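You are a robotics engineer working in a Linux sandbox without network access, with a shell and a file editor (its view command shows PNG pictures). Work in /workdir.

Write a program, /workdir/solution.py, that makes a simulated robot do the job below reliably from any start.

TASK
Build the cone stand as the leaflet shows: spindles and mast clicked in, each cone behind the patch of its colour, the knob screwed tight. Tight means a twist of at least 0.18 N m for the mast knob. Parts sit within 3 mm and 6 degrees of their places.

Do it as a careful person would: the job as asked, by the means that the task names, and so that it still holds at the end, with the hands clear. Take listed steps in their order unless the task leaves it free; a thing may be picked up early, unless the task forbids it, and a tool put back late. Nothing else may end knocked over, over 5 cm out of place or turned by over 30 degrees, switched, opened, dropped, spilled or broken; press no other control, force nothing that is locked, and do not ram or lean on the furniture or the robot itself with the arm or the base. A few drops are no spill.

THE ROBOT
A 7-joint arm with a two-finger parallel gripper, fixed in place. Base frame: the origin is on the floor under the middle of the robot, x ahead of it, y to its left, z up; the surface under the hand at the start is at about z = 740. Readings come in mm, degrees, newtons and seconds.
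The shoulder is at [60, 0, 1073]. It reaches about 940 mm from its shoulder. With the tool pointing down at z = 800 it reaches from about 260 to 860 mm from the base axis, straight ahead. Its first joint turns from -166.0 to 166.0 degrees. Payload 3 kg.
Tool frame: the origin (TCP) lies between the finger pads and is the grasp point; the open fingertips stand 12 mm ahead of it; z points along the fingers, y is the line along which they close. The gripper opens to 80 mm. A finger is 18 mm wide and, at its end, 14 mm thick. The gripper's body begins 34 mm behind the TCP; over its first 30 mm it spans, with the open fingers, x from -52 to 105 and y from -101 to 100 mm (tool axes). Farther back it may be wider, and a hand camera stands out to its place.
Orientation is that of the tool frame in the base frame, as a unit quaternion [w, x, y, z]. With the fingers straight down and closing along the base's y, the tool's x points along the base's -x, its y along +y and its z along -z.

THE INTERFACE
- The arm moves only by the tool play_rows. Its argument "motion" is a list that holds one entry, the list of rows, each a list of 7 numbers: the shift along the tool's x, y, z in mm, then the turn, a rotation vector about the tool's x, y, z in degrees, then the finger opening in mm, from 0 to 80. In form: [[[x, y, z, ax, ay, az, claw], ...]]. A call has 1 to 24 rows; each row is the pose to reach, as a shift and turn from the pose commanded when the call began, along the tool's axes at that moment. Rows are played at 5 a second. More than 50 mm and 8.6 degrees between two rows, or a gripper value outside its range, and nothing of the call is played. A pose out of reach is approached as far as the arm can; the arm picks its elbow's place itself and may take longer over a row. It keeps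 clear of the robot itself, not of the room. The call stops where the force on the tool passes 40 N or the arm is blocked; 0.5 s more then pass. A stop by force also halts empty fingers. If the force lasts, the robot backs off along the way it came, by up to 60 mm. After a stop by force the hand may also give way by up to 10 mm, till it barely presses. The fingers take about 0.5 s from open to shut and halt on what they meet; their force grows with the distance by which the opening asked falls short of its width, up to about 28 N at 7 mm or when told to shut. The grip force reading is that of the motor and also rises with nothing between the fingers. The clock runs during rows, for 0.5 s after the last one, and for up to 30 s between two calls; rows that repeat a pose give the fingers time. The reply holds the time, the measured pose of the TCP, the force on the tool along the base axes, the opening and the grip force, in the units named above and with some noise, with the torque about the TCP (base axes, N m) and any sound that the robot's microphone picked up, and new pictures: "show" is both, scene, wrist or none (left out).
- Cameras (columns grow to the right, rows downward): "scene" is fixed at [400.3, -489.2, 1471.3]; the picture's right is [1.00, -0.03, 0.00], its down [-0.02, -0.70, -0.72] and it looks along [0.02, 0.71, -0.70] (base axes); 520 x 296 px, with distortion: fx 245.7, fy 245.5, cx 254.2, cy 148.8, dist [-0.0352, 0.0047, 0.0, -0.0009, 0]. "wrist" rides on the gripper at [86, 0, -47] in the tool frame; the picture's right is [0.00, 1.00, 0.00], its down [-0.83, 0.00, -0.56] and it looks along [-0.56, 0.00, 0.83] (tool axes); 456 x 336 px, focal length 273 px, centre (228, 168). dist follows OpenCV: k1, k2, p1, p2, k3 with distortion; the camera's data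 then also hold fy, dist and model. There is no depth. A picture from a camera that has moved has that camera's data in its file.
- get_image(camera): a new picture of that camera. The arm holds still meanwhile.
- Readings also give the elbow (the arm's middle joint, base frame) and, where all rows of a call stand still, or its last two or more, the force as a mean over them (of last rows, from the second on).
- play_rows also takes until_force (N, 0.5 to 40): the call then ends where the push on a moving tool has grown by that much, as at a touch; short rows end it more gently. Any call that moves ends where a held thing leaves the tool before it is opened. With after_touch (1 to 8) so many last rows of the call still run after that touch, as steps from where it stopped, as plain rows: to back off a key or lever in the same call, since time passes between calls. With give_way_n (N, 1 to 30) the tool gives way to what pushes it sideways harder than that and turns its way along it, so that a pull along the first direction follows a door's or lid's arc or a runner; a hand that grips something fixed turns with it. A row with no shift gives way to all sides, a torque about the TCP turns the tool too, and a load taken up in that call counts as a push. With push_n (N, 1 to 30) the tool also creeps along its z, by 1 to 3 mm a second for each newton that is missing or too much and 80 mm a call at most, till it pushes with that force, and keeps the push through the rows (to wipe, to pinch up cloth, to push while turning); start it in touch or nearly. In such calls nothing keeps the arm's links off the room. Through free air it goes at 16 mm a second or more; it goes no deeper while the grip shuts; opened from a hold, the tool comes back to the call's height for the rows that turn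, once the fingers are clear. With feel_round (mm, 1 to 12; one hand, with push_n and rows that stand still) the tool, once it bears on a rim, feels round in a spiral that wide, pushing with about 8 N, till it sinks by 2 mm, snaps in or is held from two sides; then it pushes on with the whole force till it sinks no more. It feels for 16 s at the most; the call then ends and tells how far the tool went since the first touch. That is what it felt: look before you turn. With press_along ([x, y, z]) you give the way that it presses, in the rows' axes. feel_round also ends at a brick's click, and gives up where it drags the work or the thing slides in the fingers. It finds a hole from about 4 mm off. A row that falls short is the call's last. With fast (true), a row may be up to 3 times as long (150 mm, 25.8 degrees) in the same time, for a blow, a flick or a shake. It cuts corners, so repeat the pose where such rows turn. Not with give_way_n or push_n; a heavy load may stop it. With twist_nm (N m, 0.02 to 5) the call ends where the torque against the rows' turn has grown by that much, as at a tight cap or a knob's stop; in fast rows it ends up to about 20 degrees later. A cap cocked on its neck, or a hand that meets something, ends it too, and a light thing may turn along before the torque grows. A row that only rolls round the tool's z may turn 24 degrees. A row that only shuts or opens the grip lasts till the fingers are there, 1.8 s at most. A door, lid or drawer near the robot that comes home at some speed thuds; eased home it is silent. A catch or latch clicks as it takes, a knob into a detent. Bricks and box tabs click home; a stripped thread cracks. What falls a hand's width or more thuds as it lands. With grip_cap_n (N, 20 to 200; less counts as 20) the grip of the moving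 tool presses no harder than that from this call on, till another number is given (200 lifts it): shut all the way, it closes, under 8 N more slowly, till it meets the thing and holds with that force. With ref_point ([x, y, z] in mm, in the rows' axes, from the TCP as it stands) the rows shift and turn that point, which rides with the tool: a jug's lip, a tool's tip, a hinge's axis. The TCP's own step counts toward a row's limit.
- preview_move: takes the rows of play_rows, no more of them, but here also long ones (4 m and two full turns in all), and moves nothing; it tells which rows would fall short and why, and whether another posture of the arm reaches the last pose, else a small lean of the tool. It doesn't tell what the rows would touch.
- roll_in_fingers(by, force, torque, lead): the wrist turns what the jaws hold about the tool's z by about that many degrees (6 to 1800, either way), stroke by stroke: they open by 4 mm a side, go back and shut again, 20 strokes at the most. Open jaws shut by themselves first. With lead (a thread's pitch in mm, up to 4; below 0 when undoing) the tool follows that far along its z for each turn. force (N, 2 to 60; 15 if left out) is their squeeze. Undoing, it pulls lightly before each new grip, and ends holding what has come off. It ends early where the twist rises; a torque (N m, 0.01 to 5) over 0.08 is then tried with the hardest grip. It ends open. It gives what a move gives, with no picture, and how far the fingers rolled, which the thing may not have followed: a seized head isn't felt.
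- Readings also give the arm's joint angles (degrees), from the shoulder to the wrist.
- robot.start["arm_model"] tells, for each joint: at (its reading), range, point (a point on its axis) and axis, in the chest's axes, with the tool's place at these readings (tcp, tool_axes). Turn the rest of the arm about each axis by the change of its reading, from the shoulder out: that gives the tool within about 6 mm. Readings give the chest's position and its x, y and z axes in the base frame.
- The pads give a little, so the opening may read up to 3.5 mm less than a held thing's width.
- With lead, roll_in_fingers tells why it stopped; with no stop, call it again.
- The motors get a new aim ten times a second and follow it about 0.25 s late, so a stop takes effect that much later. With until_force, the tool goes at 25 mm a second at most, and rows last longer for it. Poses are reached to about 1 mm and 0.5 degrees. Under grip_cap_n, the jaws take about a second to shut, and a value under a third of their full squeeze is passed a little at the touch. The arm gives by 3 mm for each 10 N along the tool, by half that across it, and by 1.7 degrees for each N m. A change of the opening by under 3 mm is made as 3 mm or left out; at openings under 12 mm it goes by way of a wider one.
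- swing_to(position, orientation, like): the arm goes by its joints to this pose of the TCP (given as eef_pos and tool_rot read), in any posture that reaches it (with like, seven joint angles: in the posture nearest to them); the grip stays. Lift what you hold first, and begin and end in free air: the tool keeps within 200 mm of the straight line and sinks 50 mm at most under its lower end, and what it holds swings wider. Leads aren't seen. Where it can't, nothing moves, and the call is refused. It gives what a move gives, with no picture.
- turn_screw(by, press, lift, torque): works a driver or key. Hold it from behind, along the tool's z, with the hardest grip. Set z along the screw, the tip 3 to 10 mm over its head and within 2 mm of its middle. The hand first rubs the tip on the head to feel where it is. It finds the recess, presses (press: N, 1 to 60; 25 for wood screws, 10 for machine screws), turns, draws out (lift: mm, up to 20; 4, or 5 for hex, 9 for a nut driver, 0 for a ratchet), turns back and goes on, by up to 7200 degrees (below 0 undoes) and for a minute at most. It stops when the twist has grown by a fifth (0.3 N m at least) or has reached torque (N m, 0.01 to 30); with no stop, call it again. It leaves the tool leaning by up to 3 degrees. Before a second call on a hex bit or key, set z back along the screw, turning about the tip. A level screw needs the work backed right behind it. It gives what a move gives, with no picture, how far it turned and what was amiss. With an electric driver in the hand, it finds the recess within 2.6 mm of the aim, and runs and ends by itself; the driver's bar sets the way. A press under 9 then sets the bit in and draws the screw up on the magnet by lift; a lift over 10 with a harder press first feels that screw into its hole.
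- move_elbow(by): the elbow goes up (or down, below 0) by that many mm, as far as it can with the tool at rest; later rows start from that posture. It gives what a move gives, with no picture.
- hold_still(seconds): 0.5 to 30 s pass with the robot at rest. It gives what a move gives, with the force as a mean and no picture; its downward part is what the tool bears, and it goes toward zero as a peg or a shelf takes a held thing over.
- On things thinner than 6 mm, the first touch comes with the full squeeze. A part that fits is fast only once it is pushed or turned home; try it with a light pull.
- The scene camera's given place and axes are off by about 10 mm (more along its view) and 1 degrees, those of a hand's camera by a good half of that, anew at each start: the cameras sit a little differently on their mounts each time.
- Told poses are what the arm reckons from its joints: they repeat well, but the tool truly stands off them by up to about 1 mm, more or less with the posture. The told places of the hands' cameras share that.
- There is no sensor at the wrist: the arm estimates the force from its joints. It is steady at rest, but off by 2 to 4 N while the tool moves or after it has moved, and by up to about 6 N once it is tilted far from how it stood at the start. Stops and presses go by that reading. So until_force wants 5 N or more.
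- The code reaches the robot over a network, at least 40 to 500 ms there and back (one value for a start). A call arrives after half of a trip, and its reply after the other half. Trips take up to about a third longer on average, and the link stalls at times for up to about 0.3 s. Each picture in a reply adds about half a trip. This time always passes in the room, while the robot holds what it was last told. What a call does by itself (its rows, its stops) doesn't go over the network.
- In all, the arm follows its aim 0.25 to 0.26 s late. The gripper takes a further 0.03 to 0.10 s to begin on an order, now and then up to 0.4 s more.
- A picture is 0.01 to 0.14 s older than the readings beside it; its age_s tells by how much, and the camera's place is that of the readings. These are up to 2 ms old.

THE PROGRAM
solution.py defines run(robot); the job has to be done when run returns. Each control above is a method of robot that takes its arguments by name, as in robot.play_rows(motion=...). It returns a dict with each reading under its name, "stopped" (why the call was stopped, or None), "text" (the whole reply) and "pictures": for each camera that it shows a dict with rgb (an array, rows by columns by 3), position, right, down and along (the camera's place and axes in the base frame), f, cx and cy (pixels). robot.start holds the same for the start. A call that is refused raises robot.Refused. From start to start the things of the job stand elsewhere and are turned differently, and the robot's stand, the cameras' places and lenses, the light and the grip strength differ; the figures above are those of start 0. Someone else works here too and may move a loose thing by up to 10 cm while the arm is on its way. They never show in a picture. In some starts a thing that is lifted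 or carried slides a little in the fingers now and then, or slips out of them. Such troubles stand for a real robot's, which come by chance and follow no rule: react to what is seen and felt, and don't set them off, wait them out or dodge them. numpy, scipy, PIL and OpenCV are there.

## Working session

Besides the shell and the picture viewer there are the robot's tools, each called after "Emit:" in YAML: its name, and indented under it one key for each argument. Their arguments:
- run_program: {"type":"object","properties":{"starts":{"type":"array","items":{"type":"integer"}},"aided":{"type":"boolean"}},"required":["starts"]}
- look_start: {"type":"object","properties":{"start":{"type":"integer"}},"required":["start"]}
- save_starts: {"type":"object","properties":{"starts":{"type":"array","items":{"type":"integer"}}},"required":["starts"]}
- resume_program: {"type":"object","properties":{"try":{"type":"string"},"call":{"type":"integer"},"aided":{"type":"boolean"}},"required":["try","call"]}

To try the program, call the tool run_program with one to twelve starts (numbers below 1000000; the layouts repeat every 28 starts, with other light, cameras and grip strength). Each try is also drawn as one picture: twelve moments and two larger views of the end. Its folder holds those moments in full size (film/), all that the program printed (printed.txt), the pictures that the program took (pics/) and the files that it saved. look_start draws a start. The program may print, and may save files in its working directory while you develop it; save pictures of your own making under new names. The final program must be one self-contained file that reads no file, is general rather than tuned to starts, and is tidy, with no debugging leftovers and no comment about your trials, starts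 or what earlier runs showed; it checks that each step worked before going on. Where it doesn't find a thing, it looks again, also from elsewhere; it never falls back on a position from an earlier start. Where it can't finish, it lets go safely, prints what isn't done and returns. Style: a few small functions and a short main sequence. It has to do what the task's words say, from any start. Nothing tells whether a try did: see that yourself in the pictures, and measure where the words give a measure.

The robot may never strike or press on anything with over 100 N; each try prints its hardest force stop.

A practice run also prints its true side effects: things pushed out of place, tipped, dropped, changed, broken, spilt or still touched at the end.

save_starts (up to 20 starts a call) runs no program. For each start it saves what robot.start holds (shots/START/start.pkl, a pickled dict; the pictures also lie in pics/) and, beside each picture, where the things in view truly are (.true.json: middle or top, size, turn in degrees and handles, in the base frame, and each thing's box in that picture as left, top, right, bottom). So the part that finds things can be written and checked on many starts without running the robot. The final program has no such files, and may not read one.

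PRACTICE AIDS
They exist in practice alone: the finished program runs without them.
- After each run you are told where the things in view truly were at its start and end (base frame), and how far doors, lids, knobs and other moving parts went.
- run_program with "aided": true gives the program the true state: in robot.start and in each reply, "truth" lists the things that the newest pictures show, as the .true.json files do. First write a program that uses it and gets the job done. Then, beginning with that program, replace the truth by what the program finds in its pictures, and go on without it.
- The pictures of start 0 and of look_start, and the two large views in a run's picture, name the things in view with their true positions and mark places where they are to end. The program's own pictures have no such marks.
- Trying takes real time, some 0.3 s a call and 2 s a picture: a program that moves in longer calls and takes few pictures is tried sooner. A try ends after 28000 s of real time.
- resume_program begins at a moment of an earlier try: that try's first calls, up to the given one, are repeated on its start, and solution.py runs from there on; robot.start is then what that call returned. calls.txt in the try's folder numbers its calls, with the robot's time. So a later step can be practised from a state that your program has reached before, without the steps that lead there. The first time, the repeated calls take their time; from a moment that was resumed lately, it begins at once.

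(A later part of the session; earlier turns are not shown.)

```bash
cd /workdir && cat src/e_arm.py src/f_plan.py
```

```text
# ---------------------------------------------------------------- moving

REACH = 712


def wrist_of(pose):
    """About where the arm's wrist is for a pose of the tool: behind it, and off its axis towards the shoulder."""
    axis, behind = pose[:3, 2], pose[:3, 3] - 207 * pose[:3, 2]
    aside = SHOULDER - behind - (SHOULDER - behind) @ axis * axis
    return behind + 88 * aside / length(aside)


def stretch(pose):
    return length(wrist_of(pose) - SHOULDER)


def polar(pose):
    """A pose of the tool as the arm has it: radius, bearing, height, roll, lean sideways and lean inwards."""
    azimuth = bearing(pose[:3, 3])
    local = spin(-azimuth) @ frame(SHOULDER * (-1, -1, 0)) @ pose
    axis = np.cross(-UP, local[:3, 2])
    lean = axis / (length(axis) + 1e-9) * (180 - tilt_of(local))
    roll = (heading((frame(turn=-lean) @ local)[:3, 1]) + 45) % 360 - 135
    return np.array([local[0, 3], azimuth, local[2, 3], roll, lean[0], lean[1]])


def from_polar(radius, azimuth, height, roll=0, sideways=0, inwards=0):
    return (frame(SHOULDER * (1, 1, 0), (0, 0, azimuth)) @ frame((radius, 0, height), (sideways, inwards, 0))
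            @ hand_pose((0, 0, 0), roll))


def within_reach(pose):
    """The pose, drawn in towards the robot as far as the arm needs."""
    values = polar(pose)
    while stretch(pose) > REACH + 2 and values[0] > 300:
        values[0] -= 2
        pose = from_polar(*values)
    return pose


def row(start, end):
    """The shift and the turn from one pose to another, along the first one's axes."""
    step = np.linalg.inv(start) @ end
    return np.r_[step[:3, 3], Rotation.from_matrix(step[:3, :3]).as_rotvec(degrees=True)]


def apart(one, other):
    """How far two poses differ, with a degree counted as 2 mm."""
    return length(row(one, other) * (1, 1, 1, 2, 2, 2))


def way(start, end, stride=44):
    """Poses that lead round the robot from start to end, each a row's step from the last."""
    first, last = polar(start), polar(end)
    rough = [from_polar(*values) for values in np.linspace(first, last, 7)]
    steps = np.array([row(a, b) for a, b in zip(rough, rough[1:])])
    count = 1 + int(6 * max(length(steps[:, :3]).max(), 6 * length(steps[:, 3:]).max()) / stride)
    return [from_polar(*values) for values in np.linspace(first, last, count + 1)[1:]]


class Arm:
    """The arm with its hand and its camera, and what the hand holds."""

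    def __init__(self, robot, camera):
        self.robot, self.camera = robot, camera
        self.opening, self.clicked = 80, False
        self.held, self.in_hand, self.origin = None, None, None  # the part, its pose in the tool's frame and where it lay
        self.take(robot.start)

    def take(self, reply):
        """Takes in the readings of a reply, and notices if the held part has gone."""
        self.reply, self.gap, self.stopped = reply, reply['finger_gap'], reply['stopped']
        self.pose = frame(reply['eef_pos'])
        self.pose[:3, :3] = Rotation.from_quat(np.roll(reply['tool_rot'], -1)).as_matrix()
        self.clicked |= 'snap' in str(reply.get('heard'))
        if self.held:
            part = self.held
            part.pose = self.pose @ self.in_hand
            if self.gap < part.kind.width / 2 or 'left the tool' in str(self.stopped):
                self.held = None
                raise Lost(part)

    def play(self, poses, **options):
        rows = [[*map(float, row(self.pose, pose)), float(self.opening)] for pose in poses]
        try:
            reply = self.robot.play_rows(motion=[rows], **options)
        except self.robot.Refused as refusal:
            raise Trouble(f'a move was refused ({refusal})')
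        self.take(reply)

    def go(self, target):
        """Moves through free air, gently if it carries something."""
        for attempt in range(7):
            if apart(self.pose, target) < (5 if attempt else 1):
                return
            poses = way(self.pose, target, 26 if self.held else 44)[:23]
            self.play(poses + poses[-1:])
            if self.stopped:
                raise Trouble('the arm has met something')
        raise Trouble('the arm does not get there')

    def settle(self, target, tip=(0, 0, 0)):
        """Takes out the last error at a point that rides with the tool."""
        for _ in range(3):
            if length(to_world(self.pose, tip) - to_world(target, tip)) > .35:
                self.play([target] * 2)

    def feel(self, target, force=7):
        """Moves slowly to a pose; tells whether the hand met something on the way."""
        stride = max(1.5, length(row(self.pose, target)[:3]) / 20)
        self.play(way(self.pose, target, stride)[:23] + [target], until_force=force)
        return bool(self.stopped)

    def push(self, force, **options):
        """Pushes straight down, then eases off."""
        self.play([self.pose] * 10, push_n=force, press_along=[float(-v) for v in self.pose[2, :3]], **options)
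        self.play([raised(self.pose, .3 * max(0, self.reply['wrist_force'][2] - 2))] * 2)

    def rise(self, height):
        self.go(within_reach(raised(self.pose, height)))

    def mind_elbow(self):
        """Brings the elbow back up if it has swung aside, and the shoulder back round if it has turned over."""
        if abs(self.reply['joint angles'][2]) > 30:
            self.take(self.robot.move_elbow(by=150))
        if abs(self.reply['joint angles'][2]) > 90 and not self.held:
            self.rise(max(0, 1200 - self.pose[2, 3]))
            like = [float(bearing(self.pose[:3, 3])), 15, 0, 100, 0, 65, self.reply['joint angles'][6]]
            self.take(self.robot.swing_to(position=self.reply['eef_pos'], orientation=self.reply['tool_rot'], like=like))

    def open(self, opening):
        self.opening = min(80, opening)
        self.play([self.pose] * 2)

    def look(self):
        """Takes a picture, and measures the held part in it."""
        self.play([self.pose] * 2, show='wrist')
        view = View(self.reply['pictures']['wrist'], self.camera, self.pose, self.gap)
        if self.held:
            self.measure_held(view)
            view.blinds.append(np.concatenate([self.held.points() + 1.5 * side * self.pose[:3, 1] for side in (-1, 1)]))
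        return view

    def measure_held(self, view):
        """Fits the held part anew if the view clearly shows that it has slid or swung between the fingers."""
        part, down = self.held, -self.pose[2, :3] * (1, 0, 1)
        best = .15 + fit(Thing(part.kind, part.pose), [view], [], (.7, .4, .7, .3, .5, .3), (4, 3, 2), axes=self.pose)
        if best > .85 or len(outline(part, view, [])[0]) < 30:
            return
        slips = [frame(down * slide) for slide in (0, 4, 8, 12, 16)]
        slips += [frame(turn=(0, swing, 0)) for swing in (-8, 8, -16, 16, *range(-90, -20, 10), *range(30, 100, 10))]
        for start in [self.pose @ slip @ self.in_hand for slip in slips]:
            seen = Thing(part.kind, start)
            quality = fit(seen, [view], [], (1.5, .4, 1.5, .7, 3, 1), (8, 5, 3, 2), axes=self.pose)
            if quality > max(best, .6):
                best, part.pose, self.in_hand = quality, seen.pose, np.linalg.inv(self.pose) @ seen.pose


# ---------------------------------------------------------------- planning

RISE = 45   # how far the hand keeps back from a part, and lifts it to draw it out of its stand
PLAY = 12   # how much wider than a part the fingers open
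HOVER = 20  # how far above its entry a part is looked at
TIP = 1.5   # how far the fingertips stay above the ground
THIN = 6    # with a shorter strip of a part between the pads, the fingertips go right down to the ground

# start, end: the part's poses; hold: the tool in the part's frame; drop: how far above the end the part is let go
Grasp = namedtuple('Grasp', 'cost part start hold end drop', defaults=(np.inf, None, None, None, None, 0))


def cheapest(grasps):
    return min(grasps, key=lambda grasp: grasp.cost, default=Grasp())


class Room:
    """The space that the things leave free."""

    def __init__(self, scene, without=None):
        self.scene = scene
        cloud = np.concatenate([np.zeros((0, 3)), *(thing.points() for thing in scene.things(without))])
        self.cloud = cloud[cloud[:, 2] > scene.ground(cloud, 1) + 1]

    def beside(self, pose, solids):
        """How far solids at a pose stay from the things."""
        points = to_world(pose, skin(solids))
        near = ((self.cloud > points.min(0) - 30) & (self.cloud < points.max(0) + 30)).all(1)
        return distance(solids, to_local(pose, self.cloud[near])).min(initial=30)

    def below(self, pose, solids):
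        """How far solids at a pose stay above the ground."""
        points = to_world(pose, skin(solids))
        points = points[points[:, 2] < points[:, 2].min() + PLATE.high]
        return (points[:, 2] - self.scene.ground(points, 3)).min()

    def clearance(self, pose, solids):
        return min(self.beside(pose, solids), self.below(pose, solids))

    def hand_clearance(self, pose, gap):
        """How far the hand and the wrist stay from everything, but for the fingertips from the ground."""
        body = min(self.clearance(pose, PALM), self.clearance(frame(wrist_of(pose)), WRIST))
        return min(body - 2, self.beside(pose, fingers(gap)))

    def crowding(self, pose, gap):
        """What it costs to have the hand there; infinite if it would touch something."""
        clearance = self.hand_clearance(pose, gap)
        bad_luck = sum(apart(pose, other) < 70 for other in self.scene.shunned)
        return 3 * ramp(clearance, 12, 0) + 2 * bad_luck if clearance > 1.5 else np.inf


def strain(pose, rise):
    """What it costs the arm to take a pose and to rise from it; infinite if it cannot."""
    reach = max(stretch(pose), stretch(raised(pose, rise)))
    if reach > REACH:
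        return np.inf
    radius, _, _, roll, sideways, inwards = polar(pose)
    if not -100 < roll < 190 or -inwards > min(47, radius / 13) or tilt_of(pose) < 80:
        return np.inf
    lean = (np.hypot(sideways, inwards) + abs(sideways) / 2 + max(inwards, 0) / 2) / 16
    return 3 * ramp(reach, 680, REACH) + ((roll - 45) / 135) ** 2 + lean


def variants(kind, pose):
    """A pose in those of its equal ways that leave its y, along which the fingers close, about level."""
    first = 0 if kind.repeat else heading(pose[2, :3])
    turned = [pose @ spin(first + turn) for turn in range(0, 360, kind.repeat or 15)]
    return [pose for pose in turned if abs(pose[2, 1]) < (.25 if kind.repeat else .1)]


def bite(room, kind, start, hold, deeper=0):
    """The tool's pose for a hold with the fingertips kept off the ground, and the strip of the part between the pads."""
    pose, body = start @ hold, kind.solids[0]
    pose = raised(pose, max(0, TIP - room.below(pose, fingers(kind.width - 1, PLAY / 2))))
    x = 0 if body.round else np.clip(hold[0, 3], 2 - body.a, body.a - 2)
    line = to_world(start, np.arange(body.low, body.high, .25)[:, None] * UP + (x, 0, 0))
    return pose, np.sum(distance(PAD, to_local(pose, line + UP * deeper)) < 0) / 4


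def picking(room, part, start, hold):
    """What it costs to take a part with a hold."""
    kind = part.kind
    pose, strip = bite(room, kind, start, hold)
    if strip < THIN:
        _, strip = bite(room, kind, start, hold, TIP)
    if strip < 3.5 or distance(PALM, to_local(pose, part.points())).min() < 2:
        return np.inf
    crowding = max(room.crowding(pose @ frame(-back * UP), kind.width + PLAY) for back in (0, RISE / 2, RISE))
    lever = length((pose[:3, 3] - to_world(start, UP * kind.solids[0].high / 2))[:2])
    return strain(pose, RISE) + crowding + 4 * ramp(strip, 10, 3) + 20 * abs(start[2, 1]) + lever / 20


def placing(room, kind, hold, ends, mounting, limit=np.inf):
    """The cheapest way to bring a part that is so held to one of the ends."""
    best = Grasp(limit)
    entry, slack, price = (kind.entry, kind.slack, 1 / 12) if mounting else (0, 42, 1 / 3)
    for end in sorted(ends, key=lambda end: strain(raised(end @ hold, slack), 0)):
        for drop in range(0, slack + 1, 3):
            pose = raised(end @ hold, drop)
            cost = strain(pose, max(0, entry + HOVER - drop)) + drop * price
            if cost < best.cost and room.below(pose, fingers(kind.width, PLAY / 2)) > -.5:
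                best = cheapest([best, Grasp(cost + room.crowding(pose, kind.width + PLAY), end=end, drop=drop)])
            if cost == np.inf and drop == 0 and strain(raised(pose, slack), 0) == np.inf:
                break
    return best if best.cost < limit else Grasp()


def grip_spots(kind, mounting):
    """Where a part may be held; a long one anywhere along it if it is only to be put elsewhere."""
    if mounting or not kind.leans:
        return [(0, 0, kind.grip)]
    if kind is BAR:
        return [(x, 0, kind.grip) for x in (-100, -50, 0, 50, 100)]
    return [(0, 0, z) for z in np.linspace(12, kind.grip, 5)]


def plan(scene, part, end, mounting=True, limit=np.inf):
    """The cheapest way to take a part and bring it to a pose; its cost is infinite if there is none under the limit."""
    room, kind, best = Room(scene, part), part.kind, Grasp(limit)
    starts, ends = variants(kind, part.pose), variants(kind, end)
    if kind is SPINDLE and tilt_of(part.pose) > 20:
        starts += variants(kind, end_for_end(kind, part.pose))
    tilts = (0,) if mounting and kind is KNOB else range(-180, 180, 5)
    holds = [hand_pose(spot, 0, tilt) for tilt in tilts for spot in grip_spots(kind, mounting)]
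    leans = [[180 - max((tilt_of(pose @ hold) for pose in poses[:4]), default=0) for poses in (starts, ends)] for hold in holds]
    for (first, second), hold in sorted(zip(leans, holds), key=lambda entry: sum(entry[0])):
        if first > 65 or second > 100 or (first + second) / 16 > best.cost:
            continue
        taking = Grasp(best.cost - second / 16)
        for effort, start in sorted(((strain(start @ hold, RISE), start) for start in starts), key=lambda entry: entry[0]):
            if effort < taking.cost:
                taking = cheapest([taking, Grasp(picking(room, part, start, hold), start=start)])
        if taking.start is not None:
            held = np.linalg.inv(taking.start) @ bite(room, kind, taking.start, hold)[0]
            leaving = placing(room, kind, held, ends, mounting, best.cost - taking.cost)
            best = cheapest([best, Grasp(taking.cost + leaving.cost, part, taking.start, held, leaving.end, leaving.drop)])
    return best if best.cost < limit else Grasp()


def spare_places(scene, part, tilt):
    """Free places on the boards where a part could lie at a tilt, the handier ones first."""
    room, kind, options = Room(scene, part), part.kind, []
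    rest = resting(kind, tilt, scene.table + BOARD_HEIGHT)
    lies = heading(part.pose[:3, 2 if tilt_of(part.pose) > 45 else 0])
    for board in scene.boards:
        for spot in to_world(board.pose, [(x, y, 0) for x in range(-150, 151, 30) for y in range(-150, 151, 30)]):
            for turn in range(-180, 180, 30) if tilt or kind.repeat else (0,):
                pose = frame(spot * (1, 1, 0), (0, 0, lies + turn)) @ rest
                effort = abs(radius_of(spot) - 600) + .4 * length(spot - part.middle) + .3 * abs(turn)
                if (scene.ground(to_world(pose, skin(kind.solids)[::9]), -8) > scene.table).mean() > .85:
                    options.append((effort - 8 * min(room.beside(frame(spot), (peg(0, 60, 40),)), 30), pose))
    options.sort(key=lambda option: option[0])
    return (pose for _, pose in options if room.beside(pose, kind.solids) >= 20)


def plan_detour(scene, part, seat):
    """A way to put a part down where the hand can then take it to its seat, or at least nearer to upright."""
    best, home = Grasp(), part.pose
    for tilt in part.kind.lays:
        last_resort = 50 + tilt / 3 if tilt < tilt_of(home) - 20 else np.inf
        for _, pose in zip(range(30), spare_places(scene, part, tilt) if tilt < tilt_of(home) + 30 else ()):
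            there = plan(scene, part, pose, mounting=False, limit=best.cost)
            if there.cost < best.cost:
                part.pose = pose
                onward = min(plan(scene, part, seat, limit=best.cost - there.cost).cost, last_resort)
                part.pose = home
                best = cheapest([best, there._replace(cost=there.cost + onward + length((pose - home)[:3, 3]) / 80)])
    return best


def openness(scene, room, points):
    """How handy a place is for a part: away from high things, on even ground, within reach and well on the table."""
    middle, slabs = points.mean(0), np.concatenate([slab.points() for slab in (scene.base, *scene.boards)])
    high = room.cloud[room.cloud[:, 2] > middle[2] + 30]
    inside = cv2.pointPolygonTest(cv2.convexHull(slabs[:, :2].astype(np.float32)), tuple(middle[:2]), True)
    even = np.mean(scene.ground(points, 25) == scene.ground(points, -10))
    return length((high - middle)[:, :2]).min(initial=130) + 50 * even + min(inside, 30) - max(0, abs(radius_of(middle) - 600) - 180)


def landing(room, part, spot, direction, yaw, tilt):
    """The pose in which the shut fingers stand just over the ground behind a spot of a part; None if there is no room."""
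    points = part.points()
    for back in range(12, 130, 3):
        pose = hand_pose(spot - back * direction, yaw, tilt)
        pose = raised(pose, TIP + .5 - room.below(pose, fingers(0)))
        if distance(fingers(0) + PALM, to_local(pose, points)).min() > 3:
            touches = distance(fingers(0), to_local(frame(8 * direction) @ pose, points)).min() < -1.5
            return pose if touches and room.crowding(raised(pose, RISE / 2), 0) < np.inf else None


def plan_push(scene, part):
    """Where to put the shut fingers, and how far to move them, to push a part into the open; None if nothing is gained."""
    room, points, best = Room(scene, part), part.points(), (5, None)
    lying = tilt_of(part.pose) > 30 and part.kind is not BAR
    tight = min(2, room.beside(part.pose, part.solids)) - 2
    for angle in heading(part.pose[:3, 2 if lying else 0]) + np.arange(0, 360, 90 if lying or part.kind is BAR else 45):
        direction, across = spin(angle)[:3, :2].T
        shifts = list(takewhile(lambda shift: room.beside(frame(shift) @ part.pose, part.solids) > tight
                                and (points[:, 2] - scene.ground(points + shift)).min() > -4,
                                np.arange(10, 141, 10)[:, None] * direction))
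        gains = [openness(scene, room, points + shift) - openness(scene, room, points) - length(shift) / 10 for shift in shifts]
        for share, yaw, tilt in product((0, -.2, .2, -.35, .35), range(0, 360, 45), (0, 20, -20, 40, -40)):
            if max(gains, default=0) * (1 - abs(share)) - abs(tilt) / 4 > best[0]:
                pose = landing(room, part, points.mean(0) + share * np.ptp(points @ across) * across, direction, angle + yaw, tilt)
                for shift, gain in zip(shifts, gains) if pose is not None else ():
                    ends = pose, frame(shift + 4 * direction) @ pose
                    cost = max(strain(end, RISE) + room.crowding(end, 0) for end in ends)
                    if cost == np.inf or room.below(ends[1], fingers(0)) < TIP:
                        break
                    best = max(best, (gain * (1 - abs(share)) - 4 * cost, ends), key=lambda option: option[0])
    return best[1]
```

```bash
cd /workdir && cat src/g_look.py src/h_skills.py src/i_main.py
```

```text
# ---------------------------------------------------------------- looking round

def travel(arm, scene, target):
    """Goes across to a pose and down; what it carries, it lifts only where and as far as things are in the way."""
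    room, gap = Room(scene), max(arm.opening, arm.gap)

    def clear(pose):
        return (min(room.hand_clearance(pose, gap), room.below(pose, fingers(gap))) > 12
                and (not arm.held or room.clearance(pose @ arm.in_hand, arm.held.solids) > HOVER - 3))

    def level(pose, height):
        return within_reach(raised(pose, height - pose[2, 3]))

    arm.mind_elbow()
    stations, height = [arm.pose, *way(arm.pose, target, 12)], arm.pose[2, 3]
    for here, ahead in zip(stations, stations[1:]):
        needed = height if arm.held else max(height, target[2, 3])
        while needed < 1180 and not (clear(level(here, needed)) and clear(level(ahead, needed))):
            needed += 20
        if needed > height:
            arm.go(level(here, height))
            arm.go(level(here, needed))
            height = needed
    arm.go(level(target, height))
    arm.go(target)


def look_from(arm, scene, poses):
    """Pictures from the poses, each raised as far as the things under it need."""
    views, room = [], Room(scene)
    for pose in poses:
        while room.hand_clearance(within_reach(pose), 80) < 20:
            pose = raised(pose, 15)
        travel(arm, scene, within_reach(pose))
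        views.append(arm.look())
    return views


def sweep(arm, scene, shift=0):
    """Pictures of the whole table round the base, from an outer and an inner arc."""
    azimuths = bearing(scene.base.middle) + shift + np.arange(-50, 51, 20)
    return look_from(arm, scene, [*(from_polar(745, azimuth, 1050, 180, 0, -27) for azimuth in azimuths),
                                  *(from_polar(475, azimuth, 1065, 0, 0, 12) for azimuth in azimuths[::-1])])


def look_round(arm, scene, place, height, rolls=(-60, 20, 100, 180)):
    """Pictures of a place from all sides."""
    radius = np.clip(radius_of(place), 380, 740)
    return look_from(arm, scene, [from_polar(radius, bearing(place), height, roll) for roll in rolls])


def seek_base(arm, scene):
    """Swings the camera over the table, from where the hand is, till the base shows."""
    start, views = bearing(arm.pose[:3, 3]), []
    for turn in (0, 25, 50, -25, -50, 75, 100, -75, 12, 37, -12, -37):
        azimuth = np.clip(start - np.copysign(1, start) * turn, -140, 140)
        views += look_from(arm, scene, [from_polar(665, azimuth, 1090, 180, 0, -27)])
        if scene.find_base(views[-2:], arm.pose[:3, 3], 400, MOUNT_DOUBT):
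            return
    raise Trouble('the base is not in sight')


def survey(arm, scene):
    """Finds the base, sets the camera right by it and finds all else; returns the cone for each slot."""
    seek_base(arm, scene)
    views = sweep(arm, scene) + look_round(arm, scene, scene.base.middle, 1025)
    if not scene.find_base(views, scene.base.middle, 220, MOUNT_DOUBT):
        raise Trouble('the base cannot be measured')
    close = look_round(arm, scene, scene.base.middle, 925, (180, 100, 20, -60))
    fit(scene.base, views + close, [], BASE_DOUBT, (3, 2, 2), mount=MOUNT_DOUBT)
    scene.table = scene.base.pose[2, 3]
    cones = scene.learn_colours(views + close)
    scene.find_boards(views, 650)
    scene.missing = [*cones.values(), MAST, *[HOLDER] * 4, *[SPINDLE] * 4, *[DISH] * 4, BAR, KNOB]
    scene.find_missing(views, scene.base.middle, 650)
    scene.find_leaflet(views, 750)
    return cones


def take_stock(arm, scene, place):
    """Looks again at the things round a place, and farther afield for what is missing."""
    views = look_round(arm, scene, place, 1010)
    for thing in [thing for thing in scene.loose if length((thing.middle - place)[:2]) < 200]:
        if scene.in_sight(thing, views) and not scene.confirm(thing, views, .55):
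            scene.forget(thing)
    if scene.in_sight(scene.base, views) and not scene.confirm(scene.base, views):
        follow_base(arm, scene)
    search(arm, scene, views, place, NEARBY)
    for shift in (10, -5):
        if scene.missing:
            views += sweep(arm, scene, shift)
            search(arm, scene, views, scene.base.middle, 650)


def search(arm, scene, views, centre, radius):
    """Finds missing parts in the views; one that seems to have fallen over gets a closer look from all sides."""
    for _ in range(3):
        fallen = [part for part in scene.find_missing(views, centre, radius) if tilt_of(part.pose) > 5]
        for part in fallen:
            views += look_round(arm, scene, part.middle, 930)
            if scene.examine(part, views[-4:]) < .55 or not scene.may_lie(part, 4):
                scene.forget(part)
                scene.refuted += [part] * 2
        if all(part in scene.loose for part in fallen):
            return


def follow_base(arm, scene):
    """Finds the base again, as it may have been moved."""
    views = look_round(arm, scene, scene.base.middle, 1080 if arm.held else 1010)
    if not scene.confirm(scene.base, views) and not scene.find_base(views, scene.base.middle, 300):
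        raise Trouble('the base is not in sight')


# ---------------------------------------------------------------- handling

def pick(arm, scene, grasp):
    """Takes a part, after a last look at it, and lifts it."""
    part, kind = grasp.part, grasp.part.kind
    part.pose, arm.opening = grasp.start, min(80, kind.width + PLAY)
    travel(arm, scene, grasp.start @ grasp.hold @ frame(-RISE * UP))
    views = [arm.look()]
    if (kind is DISH or kind is MAST and tilt_of(part.pose) > 20) and scene.lies_reversed(part, views):
        raise Trouble(f'the {kind.name} lies the other way round')
    if not scene.confirm(part, views):
        raise Lost(part)
    if length((part.pose - grasp.start)[:3, 3]) > 4:
        raise Trouble(f'the {kind.name} has shifted')
    pose, strip = bite(Room(scene, part), kind, part.pose, grasp.hold)
    arm.go(pose @ frame(-RISE * UP))
    if not arm.feel(pose):
        arm.settle(pose)
        if strip < THIN:
            arm.play([raised(pose, -TIP - .5)] * 3)
    elif apart(arm.pose, pose) > 4:
        raise Lost(part)
    arm.open(0)
    if abs(arm.gap - kind.width) > min(5, kind.width / 3):
        scene.refuted.append(part)
        raise Lost(part)
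    scene.take_up(part)
    arm.held, arm.origin, arm.in_hand = part, part.pose, np.linalg.inv(grasp.hold)
    arm.in_hand[:3, 3] += row(arm.pose, part.pose @ grasp.hold)[:3] * (1, 0, 1)
    if arm.feel(raised(arm.pose, RISE), 20):
        raise Trouble(f'the {kind.name} does not come free')
    if tilt_of(arm.origin) > 20:
        arm.look()


def carrying_to(arm, pose, height=0):
    """The pose of the tool that has the held part so high above a pose."""
    return raised(pose, height) @ np.linalg.inv(arm.in_hand)


def let_go(arm):
    arm.held = None
    arm.open(max(arm.gap, arm.opening) + PLAY)
    arm.rise(RISE)


def set_down(arm, scene, pose, drop=0):
    """Puts the held part on a free place."""
    part = arm.held
    travel(arm, scene, carrying_to(arm, pose, RISE))
    arm.look()
    if apart(arm.pose, carrying_to(arm, pose, RISE)) < 25:
        arm.go(carrying_to(arm, pose, RISE))
    arm.feel(raised(arm.pose, (drop or -2) - RISE), 6)
    scene.loose.append(part)
    let_go(arm)


def push_aside(arm, scene, start, end):
    """Pushes a part along the ground with the shut fingers."""
    arm.open(0)
    travel(arm, scene, raised(start, RISE))
    if not arm.feel(start):
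        arm.feel(end, 12)
    arm.rise(RISE)


def draw_base_in(arm, scene):
    """Slides the base a little nearer, by its square boss, if its farthest hole is hard to reach."""
    far = max(to_world(scene.base.pose, [(x, 0, 0) for x in SLOTS]), key=radius_of)
    inwards, points = -spin(bearing(far))[:3, 0], scene.base.points()
    shifts = [shift for shift in (15, 24, 33, 42) if shift < radius_of(far) - 835
              and all(thing.distance(points + shift * inwards).min() > 8 for thing in scene.boards + scene.things(scene.base))]
    if not shifts:
        return
    holds = [scene.base.pose @ hand_pose(UP * BASE.grip, yaw, tilt) for yaw in (0, 180) for tilt in range(-30, 31, 10)]
    pose, arm.opening = min(holds, key=lambda pose: strain(pose, RISE)), BASE.width + PLAY
    travel(arm, scene, raised(pose, RISE))
    if scene.confirm(scene.base, [arm.look()]) and not arm.feel(pose):
        arm.open(0)
        arm.feel(frame(shifts[-1] * inwards) @ arm.pose, 15)
        scene.base.pose = frame(arm.pose[:3, 3] * (1, 1, 0) - pose[:3, 3] * (1, 1, 0)) @ scene.base.pose
    let_go(arm)
    follow_base(arm, scene)


# ---------------------------------------------------------------- mounting

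BESIDE = ((0, 1), (0, -1), (1, 0), (-1, 0), (1, 1), (1, -1), (-1, -1), (-1, 1), (0, 2), (0, -2), (2, 0), (-2, 0))


def hover(arm, scene, grasp, on_base):
    """Brings the held part over its place, with part and base freshly measured; returns the grasp as it then is."""
    kind = arm.held.kind
    for _ in range(5):
        seat = scene.base.pose @ on_base
        end = min(variants(kind, seat), key=lambda end: apart(end, grasp.end))
        if apart(carrying_to(arm, end), grasp.end @ grasp.hold) > 8:
            hold = np.linalg.inv(arm.in_hand)
            grasp = placing(Room(scene), kind, hold, variants(kind, seat), True)._replace(hold=hold)
            if grasp.cost == np.inf:
                raise Trouble(f'the {kind.name} cannot be brought to its place as it is held')
            end = grasp.end
        travel(arm, scene, carrying_to(arm, end, kind.entry + HOVER))
        view = arm.look()
        if scene.in_sight(scene.base, [view]) and not scene.confirm(scene.base, [view]):
            follow_base(arm, scene)
            continue
        end = scene.base.pose @ on_base @ np.linalg.inv(seat) @ end
        if apart(arm.pose, carrying_to(arm, end, kind.entry + HOVER)) < 8:
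            return grasp._replace(end=end)
    raise Trouble(f'the {kind.name} does not stay put in the hand')


def lower(arm, seat, drop):
    """Lowers the held part straight towards its seat, till it is there or bears on something."""
    above = carrying_to(arm, seat, arm.held.kind.entry + 5)
    if not arm.feel(above):
        arm.settle(above, arm.in_hand[:3, 3])
        arm.feel(carrying_to(arm, seat, drop or -1))


def insert(arm, seat, drop):
    """Tells whether the held part went in. If it bears, it feels round; a rod would swing, and is tried beside instead."""
    part, kind = arm.held, arm.held.kind

    def inside():
        return arm.clicked or (part.pose - seat)[2, 3] < max(kind.slack + 4, kind.entry / 2)

    arm.go(carrying_to(arm, seat, kind.entry + HOVER))
    lower(arm, seat, drop)
    if not kind.stand and not inside():
        arm.push(8, feel_round=3)
    for offset in BESIDE:
        if kind.stand and not inside():
            arm.play([raised(arm.pose, 6)] * 2)
            lower(arm, frame(1.4 * spin(heading(arm.pose[:3, 1]))[:3, :2] @ offset) @ seat, drop)
    return inside()


def screw_tight(arm):
    """Turns the knob till the twist reaches the torque; tells whether it did."""
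    arm.held = None
    for _ in range(5):
        arm.take(arm.robot.roll_in_fingers(by=1080, force=15, torque=TIGHT, lead=1))
        if arm.stopped:
            break
    return 'torque' in str(arm.stopped)


def fit_in(arm, scene, grasp, on_base):
    """Puts the held part in its place, makes it fast and lets go; tells whether it is fast."""
    kind, arm.clicked = arm.held.kind, False
    for attempt in range(3):
        if attempt == 2:
            follow_base(arm, scene)
        grasp = hover(arm, scene, grasp, on_base)
        if insert(arm, grasp.end, grasp.drop):
            break
        if arm.feel(raised(arm.pose, HOVER), 10):
            break
    else:
        raise Trouble(f'the {kind.name} does not go in')
    for force in (16, 25):
        if kind.stand and not arm.clicked and (arm.held.pose - grasp.end)[2, 3] > -4:
            arm.push(force)
    return screw_tight(arm) if kind is KNOB else arm.clicked or not kind.stand


def press_top(arm, scene, part):
    """Presses a standing part down with the shut fingers; tells whether it clicked."""
    top = to_world(part.pose, UP * part.kind.solids[-1].high)
    poses = [hand_pose(top, bearing(top) + yaw, tilt) @ frame(-12.5 * UP)
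             for yaw, tilt in [(yaw, 0) for yaw in range(-60, 181, 30)] + [(0, tilt) for tilt in range(5, 46, 5)]]
    room = Room(scene, part)
    pose = min(poses, key=lambda pose: strain(pose, HOVER) + room.crowding(pose, 0))
    arm.open(0)
    travel(arm, scene, raised(pose, HOVER))
    if arm.feel(raised(pose, -7)):
        for force in (20, 30, 30):
            if not arm.clicked:
                arm.push(force)
        if not arm.clicked:
            arm.feel(raised(arm.pose, -12), 30)
    arm.rise(RISE)
    return arm.clicked


def is_seated(arm, scene, part):
    """Whether a look, or else a look from all sides, shows a mounted part at its place."""
    return scene.shows_seated(part, [arm.look()]) or scene.shows_seated(part, look_round(arm, scene, part.middle, 1010))


def mount(arm, scene, grasp):
    """Takes a part, puts it in its place on the base, makes it fast and checks it."""
    part, on_base = grasp.part, np.linalg.inv(scene.base.pose) @ grasp.end
    pick(arm, scene, grasp)
    try:
        fast = fit_in(arm, scene, grasp, on_base)
    except Lost:
        if length((part.pose - scene.base.pose @ on_base)[:2, 3]) > 15:
            raise
        fast = part.kind is not KNOB and (arm.clicked or not part.kind.stand)
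    let_go(arm)
    scene.mounted.append((part, on_base))
    if not is_seated(arm, scene, part):
        raise Lost(part)
    if not fast and not (screw_again(arm, scene, part) if part.kind is KNOB else press_top(arm, scene, part)):
        raise Lost(part)


def screw_again(arm, scene, knob):
    """Takes hold of the knob on its stud and tightens it; tells whether it got tight."""
    poses = [pose @ hand_pose(UP * KNOB.grip, 0) for pose in variants(KNOB, knob.pose)]
    pose, arm.opening = min(poses, key=lambda pose: strain(pose, RISE)), KNOB.width + PLAY
    travel(arm, scene, raised(pose, RISE))
    tight = not arm.feel(raised(pose, 2)) and screw_tight(arm)
    let_go(arm)
    return tight and is_seated(arm, scene, knob)


# ---------------------------------------------------------------- the job

def leaflet_steps(scene, cones):
    """The leaflet's steps, each a list of parts and their places along the base, the farthest first."""
    slots = sorted(SLOTS, key=lambda x: -radius_of(to_world(scene.base.pose, (x, 0, 0))))
    rows = [[(kind, x) for x in slots] for kind in (SPINDLE, DISH, HOLDER)]
    return [*rows, [(cones[x], x) for x in slots], [(MAST, 0)], [(BAR, 0)], [(KNOB, 0)]]


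def choose(scene, planner, step):
    """The first entry of a step that the planner finds a grasp for, and the cheapest such grasp."""
    for kind, x in step:
        seat = scene.base.pose @ frame((x, 0, kind.seat))
        grasp = cheapest(planner(scene, part, seat) for part in scene.loose if part.kind is kind)
        if grasp.cost < np.inf:
            return (kind, x), grasp
    return None, None


def advance(arm, scene, step):
    """Mounts one part of a step, or else puts or pushes one to where it can be taken better."""
    entry, grasp = choose(scene, plan, step)
    if grasp:
        mount(arm, scene, grasp)
        step.remove(entry)
        return
    _, grasp = choose(scene, plan_detour, step)
    if grasp:
        pick(arm, scene, grasp)
        set_down(arm, scene, grasp.end, grasp.drop)
        take_stock(arm, scene, grasp.part.middle)
        return
    for part in scene.loose:
        push = any(part.kind is kind for kind, _ in step) and not part.in_stand and plan_push(scene, part)
        if push:
            push_aside(arm, scene, *push)
            scene.forget(part)
            take_stock(arm, scene, arm.pose[:3, 3])
            return
    raise Trouble(f'no {step[0][0].name} can be brought to its place')


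def free_hand(arm, scene):
    """Puts a held part back where it lay, and draws the hand up."""
    if arm.held:
        set_down(arm, scene, arm.origin)
    else:
        let_go(arm)


def work_off(arm, scene, step):
    """Mounts the parts of a step; after a setback it frees the hand and takes stock."""
    place = None
    for _ in range(len(step) + 10):
        try:
            if place is not None:
                free_hand(arm, scene)
                take_stock(arm, scene, place)
                place = None
            advance(arm, scene, step)
        except Lost as lost:
            print(f'Setback: {lost}.')
            place = lost.part.middle
            scene.forget(lost.part)
        except Trouble as trouble:
            print(f'Setback: {trouble}.')
            place = (arm.origin if arm.held else arm.pose)[:3, 3]
            scene.shunned.append(arm.pose)
        if not step:
            return
    raise Trouble('too many setbacks')


def run(robot):
    scene = Scene()
    arm = Arm(robot, scene.camera)
    steps = []
    try:
        steps = leaflet_steps(scene, survey(arm, scene))
        if scene.missing:
            take_stock(arm, scene, scene.base.middle)
        draw_base_in(arm, scene)
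        for step in steps:
            work_off(arm, scene, step)
        print('The cone stand is built.')
    except (Trouble, robot.Refused) as trouble:
        print(f'Stopped: {trouble}. Not done:', ', '.join(kind.name for step in steps for kind, _ in step) or 'everything')
        with suppress(Trouble, robot.Refused):
            free_hand(arm, scene)
```

```bash
cd /workdir && cat off.py t24.py t25.py t26.py tail_dbg.py tail_drop.py cfg.py ed.py evq.sh shw.py
```

```text
import pickle,glob,sys,time
exec(''.join(open(f).read() for f in sorted(glob.glob('src/[a-z]_*.py'))))
from mont import mont
np.set_printoptions(precision=2,suppress=True,linewidth=200)
def tool_of(l):
    T=frame(l['eef_pos']); T[:3,:3]=Rotation.from_quat(np.roll(l['tool_rot'],-1)).as_matrix(); return T
def load(f):
    L=pickle.load(open(f,'rb')); cam=Camera(); T={}
    for n,r,l in L:
        for t in r.get('truth',[]): T[(t['name'],tuple(t['centre']))]=t
    return cam,{n:View(r['pictures']['wrist'],cam,tool_of(l),l['finger_gap']) for n,r,l in L},list(T.values())
def draw(v,things,others=(),sc=2):
    im=cv2.resize(v.rgb[:,:,::-1],None,fx=sc,fy=sc,interpolation=cv2.INTER_CUBIC)
    for c in cv2.findContours(v.free(),cv2.RETR_LIST,cv2.CHAIN_APPROX_SIMPLE)[0]: cv2.polylines(im,[(c*sc).astype(np.int32)],True,(255,255,0))
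    for t in things:
        P=outline(t,v,[o for o in others if o is not t])[0]
        for u in v.project(to_world(t.pose,P)): cv2.circle(im,tuple(int(round(a)) for a in (u+.5)*sc-.5),1,(0,255,0),-1)
    return im
def crop(v,t,others=(),size=400,both=True):
    u=v.project(t.points()); c=(u.min(0)+u.max(0))/2; h=max((u.max(0)-u.min(0)).max()/2*1.25,12); sc=size/2/h
    M=np.array([[sc,0,size/2-c[0]*sc],[0,sc,size/2-c[1]*sc]]); im=cv2.warpAffine(v.rgb[:,:,::-1],M,(size,size),flags=cv2.INTER_CUBIC)
    P,Tn=outline(t,v,[o for o in others if o is not t])
    if len(P):
        P=to_world(t.pose,P); e,n,ok=nearest_edges(v,P,Tn@t.pose[:3,:3].T,2)
        for u,k,o in zip(v.project(P),e,ok): cv2.circle(im,tuple(int(round(a)) for a in M@[*u,1]),1,(0,255,0) if o and length(u-k)<1 else (0,0,255),-1)
    return im
NM={'dish':'cone dish','holder':'cone holder','cone':'overlock cone','spindle':'spindle','mast':'square mast','guide bar':'thread guide bar','knob':'mast knob'}
KINDS={k.name:k for k in (SPINDLE,DISH,HOLDER,CONE,MAST,BAR,KNOB)}
def scene_of(s,cam=None):
    d=pickle.load(open(f'scenes/{s}.pkl','rb')); sc=Scene()
    if cam: sc.camera=cam
    sc.camera.error,sc.camera.white=d['error'],d['white']; sc.base=Thing(BASE,d['base']); sc.table=d['base'][2,3]
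    sc.boards=[Thing(Kind('board','board',(Solid(*a),)),p) for a,p in d['boards']]; sc.fixed=[Thing(LEAFLET,p) for p in d['fixed']]
    sc.cones={x:replace(CONE,colour=c) for x,c in d['cones'].items()}
    sc.loose=[Thing(KINDS[n] if n!='cone' else [k for k in sc.cones.values() if k.colour==c][0],p,i) for n,c,p,i in d['loose']]
    return sc
def thing_of(d):
    n,c,sol,p,i=d; k=KINDS.get(n) or {'base':BASE,'leaflet':LEAFLET}.get(n) or Kind(n,c,())
    return Thing(replace(k,colour=c,solids=tuple(Solid(*s) for s in sol)),p,i)
def frames(run):
    out=[]
    for d in pickle.load(open(f'runs/{run}/log.pkl','rb')):
        cam=Camera(); cam.error,cam.white=d['error'],d['white']; v=View(d['pic'],cam,d['tool'],d['gap'])
        v.things=[thing_of(t) for t in d['things']]; v.held=thing_of(d['held']) if d['held'] else None; v.truth=d['truth']; v.boards=[thing_of(t) for t in d['boards']]; v.n=d['n']; out.append(v)
    return out
def truth_near(v,t,r=60):
    T=[x for x in v.truth or [] if x['name']==dict(NM,base='cone stand base').get(t.kind.name)]
    x=min(T,key=lambda x:length(x['centre']-t.middle),default=None)
    return x if x and length(x['centre']-t.middle)<r else None
def raw(run): return pickle.load(open(f'runs/{run}/log.pkl','rb'))
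def scene_at(v):
    sc=Scene(); sc.camera=v.camera; sc.base=v.things[0]; sc.table=sc.base.pose[2,3]; sc.boards=v.boards; sc.fixed=v.things[1:]; return sc
def same_cam(V):
    for v in V: v.camera=V[-1].camera
    return V
def triang(V,U):
    A=np.zeros((3,3));b=np.zeros(3)
    for v,u in zip(V,U):
        d=v.pose[:3,:3]@np.r_[(np.array(u)-v.centre)/v.f,1]; d/=length(d); M=np.eye(3)-np.outer(d,d); A+=M; b+=M@v.pose[:3,3]
    return np.linalg.solve(A,b)
def scene_at(v):
    sc=Scene(); sc.camera=v.camera; sc.base=Thing(BASE,v.things[0].pose); sc.table=sc.base.pose[2,3]; sc.boards=v.boards; sc.fixed=v.things[1:]; return sc
def proper(t):
    k=KINDS.get(t.kind.name)
    if k is CONE: t.kind=replace(CONE,colour=t.kind.colour)
    elif k and len(t.kind.solids)==len(k.solids) and abs(t.kind.solids[0].high-k.solids[0].high)<1: t.kind=k
    elif k: t.kind=replace(k,solids=k.stand)
    return t
def case(run,k,name,near):
    v=frames(run if '_' in run else '018_start'+run)[k]; sc=scene_at(v); T=[proper(t) for t in v.things[1:]]
    part=min((t for t in T if t.kind.name==name),key=lambda t:length(t.middle[:2]-near)); sc.fixed=[t for t in T if t is not part]; sc.loose=[part]
    return sc,part
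CASES={'h6':('6',90,'holder',(536,523),-118),'h13':('13',82,'holder',(629,415),-118),'s10':('10',48,'spindle',(612,437),-118),'s15':('15',70,'spindle',(667,111),118),
 'm13':('13',128,'mast',(833,190),0),'k6':('6',160,'knob',(782,212),0),'s4':('4',48,'spindle',(746,632),-118)}
from off import *
# survey regression: t24.py run...
for run in sys.argv[1:]:
    F=frames(run); L=raw(run); n=sum(d['tag']=='survey' for d in L); k=next(i for i,v in enumerate(F) if len(v.things)>5); ref=F[k]
    V=F[k-20:k-4]
    for v in V: v.camera=ref.camera
    sc=scene_at(ref); sc.fixed=[]; t0=time.time()
    parts=[t for t in ref.things if t.kind.name in KINDS]
    sc.missing=[t.kind if t.kind.name=='cone' else KINDS[t.kind.name] for t in parts]
    sc.missing=[replace(CONE,colour=k.colour) if k.name=='cone' else k for k in sc.missing]
    sc.find_missing(V,sc.base.middle,650)
    d=[min(length(t.middle-p.middle) for p in parts if p.kind.name==t.kind.name) for t in sc.loose]
    print(run,len(parts),'missing',[k.name for k in sc.missing],'max diff',round(max(d),1),round(time.time()-t0),'s')
from off import *
import pickle,os
if not os.path.exists('cases.pkl'):
    D={}
    for n,c in CASES.items():
        sc,p=case(*c[:4]); pk=lambda t:(t.kind.name,t.kind.colour,[tuple(s) for s in t.kind.solids],t.pose,t.in_stand)
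        D[n]=dict(base=sc.base.pose,boards=[pk(t) for t in sc.boards],fixed=[pk(t) for t in sc.fixed],part=pk(p),x=c[4])
    pickle.dump(D,open('cases.pkl','wb'))
def get(n):
    d=pickle.load(open('cases.pkl','rb'))[n]; sc=Scene(); sc.base=Thing(BASE,d['base']); sc.table=d['base'][2,3]; sc.boards=[thing_of(t) for t in d['boards']]
    sc.fixed=[proper(thing_of(t)) for t in d['fixed']]; p=proper(thing_of(d['part'])); sc.loose=[p]; return sc,p,sc.base.pose@frame((d['x'],0,p.kind.seat))
if __name__=='__main__':
  for n in sys.argv[1:] or CASES:
    sc,p,seat=get(n); kind=p.kind; room=Room(sc,p); print('==',n,p.middle,f'T{tilt_of(p.pose):.0f} r{radius_of(p.middle):.0f}',sorted([(round(float(t.distance(p.points()).min())),t.kind.name) for t in sc.things(p)+sc.boards])[:4])
    best=[]
    for z in np.linspace(8,kind.grip,5):
      for st in variants(kind,p.pose):
        for tilt in range(-180,180,5):
            hold=hand_pose((0,0,z),0,tilt); pose=st@hold
            if 180-tilt_of(pose)>65: continue
            pose,strip=bite(room,kind,st,hold); g=kind.width+PLAY
            c=[room.clearance(pose,PALM)-2,room.clearance(frame(wrist_of(pose)),WRIST)-2,room.beside(pose,fingers(g)),strip-2,(REACH-stretch(raised(pose,RISE)))/3]
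            best.append((min(c),z,180-tilt_of(pose),np.round(c,1),picking(room,p,st,hold),polar(pose)[3]))
    for b in sorted(best,key=lambda b:-b[0])[:2]: print(f'   z{b[1]:.0f} lean{b[2]:.0f} palm/wrist/fing/strip/reach',b[3],f'cost {b[4]:.1f} roll {b[5]:.0f}')
from t25 import *
ims=[]
for n in sys.argv[1:] or CASES:
    sc,p,seat=get(n); o=[]
    im=np.full((300,300,3),255,np.uint8); c=p.middle.copy()
    def pts(P,col):
        for q in P: cv2.circle(im,(int(150-(q[1]-c[1])*.6),int(150-(q[0]-c[0])*.6)),0,col,-1)
    for t in sc.things(p)+sc.boards: P=t.points(); pts(P[P[:,2]<770],(200,200,200)); pts(P[P[:,2]>=770],(90,90,90))
    for it in range(3):
        t0=time.time(); pts(p.points(),[(0,0,255),(0,160,0),(255,0,0)][it])
        g=plan(sc,p,seat)
        if g.cost==np.inf: g=plan_detour(sc,p,seat)
        if g.cost<np.inf: o.append(f'plan {g.cost:.0f} ({time.time()-t0:.0f}s)'); break
        t0=time.time(); e=plan_push(sc,p)
        if not e: o.append('NO PUSH'); break
        d=(e[1]-e[0])[:3,3]; o.append(f'push {d[:2].round()} lean{180-tilt_of(e[0]):.0f} roll{polar(e[0])[3]:.0f} ({time.time()-t0:.0f}s)'); pts(to_world(e[0],skin(fingers(0)[::2])),(255,0,255))
        p.pose=frame(d*(1-4/length(d)))@p.pose; P=p.points(); p.pose=raised(p.pose,-(P[:,2]-sc.ground(P)).min())
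    print(n,o,flush=True); cv2.putText(im,n,(4,16),0,.6,(0,0,0),2); ims.append(im)
mont(ims,'v/a.png',4,1)


# ================= development logging =================
import pickle, time, sys, traceback, random
np.set_printoptions(precision=1, suppress=True, linewidth=200)
LOG, EV, G = [], open('ev.txt', 'w'), {'n': 0, 'truth': [], 'tag': 'survey', 'drops': {}}
NM = {'base': 'cone stand base', 'dish': 'cone dish', 'holder': 'cone holder', 'cone': 'overlock cone', 'spindle': 'spindle', 'mast': 'square mast', 'guide bar': 'thread guide bar', 'knob': 'mast knob'}
def ev(*a): print(f"[{G['n']}]", *a, file=EV, flush=True)
def vs(t):
    T = [x for x in G['truth'] if x['name'] == NM.get(t.kind.name)]
    if not T: return ''
    x = min(T, key=lambda x: length(x['centre'] - t.middle))
    return f"true{x['centre'] - t.middle} T{x['tilt']}" if length(x['centre'] - t.middle) < 120 else ''
def pk(t): return (t.kind.name, t.kind.colour, [tuple(s) for s in t.kind.solids], t.pose, t.in_stand)
_take = Arm.take
def take(self, r):
    G['n'] += 1; G['arm'] = self
    if 'truth' in r and r.get('pictures'): G['truth'] = r['truth']
    if r.get('stopped') or r.get('heard'): ev('   ', str(r.get('stopped')).replace('the force on the tool changed by as much as was asked', 'touch')[:60], r.get('heard') or '', r['eef_pos'], 'F', r['wrist_force'], 'gap', r['finger_gap'])
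    _take(self, r)
Arm.take = take
_look = Arm.look
def look(self):
    before = self.in_hand; held0 = pk(self.held) if self.held else None; G['q'] = []
    v = _look(self); r = self.reply; sc = G.get('scene')
    LOG.append(dict(n=G['n'], tag=G['tag'], pic=r['pictures']['wrist'], truth=r.get('truth'), tool=self.pose, gap=self.gap, error=self.camera.error, white=self.camera.white, joints=r['joint angles'], in_hand0=before,
                    things=[pk(t) for t in sc.things()] if sc else [], held=pk(self.held) if self.held else None, boards=[pk(t) for t in sc.boards] if sc else []))
    if self.held:
        d = self.in_hand @ np.linalg.inv(before)
        ev('  hand', f"#{len(LOG)-1} q{G['q'][0]:.2f}/{max(G['q']):.2f} n{len(G['q'])}", row(frame(), d), 'gap', self.gap, vs(self.held))
    return v
Arm.look = look
_fit = fit
def fit(thing, views, *a, **k):
    m, R = thing.middle, thing.pose; q = _fit(thing, views, *a, **k); who = sys._getframe(1).f_code.co_name
    if who == 'measure_held': G['q'].append(q)
    if who in ('shows_seated', 'survey', 'find_base') or who == 'confirm' and (len(views) == 1 or q < .6 or thing.kind is BASE):
        ev(' ', who, thing.kind.name, f'#{len(LOG)-1} q{q:.2f}', thing.middle - m, Rotation.from_matrix(thing.pose[:3, :3] @ R[:3, :3].T).as_rotvec(degrees=True), vs(thing))
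    return q
_find = Scene.find
def find(self, kind, views, *a):
    n = len(self.loose); _find(self, kind, views, *a)
    if G['tag'] != 'survey' or kind in self.missing:
        ev('  find', kind.name, f'#{len(LOG)-1}', [f'{t.middle} T{tilt_of(t.pose):.0f} {vs(t)}' for t in self.loose[n:]], 'MISSING' * (kind in self.missing),
           [(x['centre'], x['tilt']) for x in G['truth'] if x['name'] == NM[kind.name]] if kind in self.missing else '')
Scene.find = find
_examine = Scene.examine
def examine(self, thing, views):
    q = _examine(self, thing, views)
    if sys._getframe(1).f_code.co_name == 'search': ev('  close', thing.kind.name, f'#{len(LOG)-1} q{q:.2f}', thing.middle, f'T{tilt_of(thing.pose):.0f}')
    return q
Scene.examine = examine
_lower = lower
def lower(arm, seat, drop):
    _lower(arm, seat, drop)
    if sys._getframe(1).f_locals.get('offset'): ev('  peck', sys._getframe(1).f_locals['offset'], (arm.held.pose - seat)[2, 3].round(1))
_pick = pick
def pick(arm, scene, g):
    s, p = g.start @ g.hold, raised(g.end @ g.hold, g.drop); a, b = polar(s), polar(p); G['tag'] = g.part.kind.name
    ev(f"{g.part.kind.name.upper()} t={arm.reply['t']} at{g.part.middle} T{tilt_of(g.start):.0f}>{tilt_of(g.end):.0f} c{g.cost:.1f} lean{180-tilt_of(s):.0f}/{180-tilt_of(p):.0f} r{a[0]:.0f}/{a[3]:.0f}>{b[0]:.0f}/{b[3]:.0f} s{stretch(s):.0f}/{stretch(p):.0f} d{g.drop:.0f} q3={arm.reply['joint angles'][2]}")
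    _pick(arm, scene, g); ev('  gap', arm.gap)
_push = Arm.push
def push(self, force, **k):
    z = self.pose[:3, 3].copy(); _push(self, force, **k); ev('  push', force, k, self.pose[:3, 3] - z, 'F after', self.reply['wrist_force'], 'clicked', self.clicked)
Arm.push = push
_insert = insert
def insert(arm, seat, drop):
    ok = _insert(arm, seat, drop); ev('  in', ok, (arm.held.pose - seat)[:3, 3], arm.reply['wrist_force']); return ok
_init = Scene.__init__
def init(self): _init(self); G['scene'] = self
Scene.__init__ = init
_print = print
def print(*a, **k):
    if 'file' not in k:
        _print(f"[{G['n']}] ##", *a, file=EV, flush=True)
        if a[0].startswith('Setback'): return
    _print(*a, **k)
_run = run
def run(robot):
    G['rng'] = random.Random(str(robot.start['pictures']['wrist']['rgb'].sum()))
    try: _run(robot)
    finally: pickle.dump(LOG, open('log.pkl', 'wb')); ev('end', G['arm'].reply['t'], round(time.process_time()))


# ---- test rig: lets parts fall on purpose
_hover = hover
def hover(arm, scene, grasp, on_base):
    name = arm.held.kind.name
    if DROPS.get(name, 0) > 0 and not getattr(arm.held, 'again', False) and G['rng'].random() < DROPS[name] and G['drops'].get(name, 0) < MOST.get(name, 1):
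        G['drops'][name] = G['drops'].get(name, 0) + 1
        G['share'] = max(0, G['rng'].uniform(-.3, 1))
    try: return _hover(arm, scene, grasp, on_base)
    finally: G.pop('share', None)
_go = Arm.go
def go(self, target):
    if 'share' in G and self.held and length((target - self.pose)[:2, 3]) > 40:
        poses = way(self.pose, target, 26); k = int(G.pop('share') * len(poses))
        while k > 20: self.play(poses[:20]); poses = poses[20:]; k -= 20
        poses = (poses + poses[-1:] * 3)[:k + 2]; part, self.held = self.held, None
        rows = [[*map(float, row(self.pose, p)), 0. if i < k else min(80., part.kind.width + 25.)] for i, p in enumerate(poses)]
        self.take(self.robot.play_rows(motion=[rows])); ev('  FORCED DROP', self.pose[:3, 3])
        self.held = part; self.open(0)
    _go(self, target)
Arm.go = go
_work_off = work_off
def work_off(arm, scene, step):
    step[:] = [e for e in step if e[1] not in G.setdefault('dead', set()) or e[1] == 0]
    if not step: return
    try: _work_off(arm, scene, step)
    except Trouble as t:
        print('GAVE UP', [(k.name, x) for k, x in step]); G['dead'] |= {x for _, x in step}; scene.missing.clear(); free_hand(arm, scene)
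        if 0 in G['dead']: raise
DROPS = {'spindle': .45, 'dish': .15, 'holder': .15, 'cone': .3, 'mast': .8, 'guide bar': .6, 'knob': .8}
MOST = {'spindle': 2}
def sub(f,a,b,n=1):
    s=open('src/'+f).read(); assert s.count(a)>=1,(f,a); open('src/'+f,'w').write(s.replace(a,b) if n==0 else s.replace(a,b,n))
def block(f,start,end,new):
    s=open('src/'+f).read(); i=s.index(start); j=s.index(end,i+len(start)) if end else len(s); open('src/'+f,'w').write(s[:i]+new+s[j:])
#!/bin/bash
# evq.sh run_start [width]: compact story of the drops
python3 - "$@" <<'P'
import sys,re
w=int(sys.argv[2]) if len(sys.argv)>2 else 130; last=None; seen={}; out=[]; on=False
for l in open(f'runs/{sys.argv[1]}/ev.txt'):
    l=re.sub(r' +',' ',l.strip()); l=re.sub(r'MISSING.*','MISSING',l); l=l.replace('Setback: ','').replace('stopped in row','row')
    l=re.sub(r' s\d+/\d+| q3=\S+| t=\S+','',l)
    if re.search(r'##|left the|FORCED|find |close |T[0-9]{2,}>|>[0-9]{2,} c|in False|peck|feel_round|push (20|30)|passed its|blocked',l) and not re.search(r'DISH.* T1?[0-9]>0|is built',l):
        key=re.sub(r'[-\d.#]+','',l)
        if 'MISSING' in l or 'can be brought' in l or 'does not get' in l:
            seen[key]=seen.get(key,0)+1
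            if seen[key]>2: continue
        print(l[:w])
P
from off import *
# shw.py cols scale run:idx ...
ims=[];C={}
for a in sys.argv[3:]:
    r,k=a.split(':'); r=r if '_' in r else '018_start'+r
    if r not in C: C={r:raw(r)}
    im=C[r][int(k)]['pic']['rgb'][:,:,::-1].copy(); cv2.putText(im,a[-7:],(4,16),0,.6,(0,0,255),2); ims.append(im)
mont(ims,'v/a.png',int(sys.argv[1]),float(sys.argv[2]))
```

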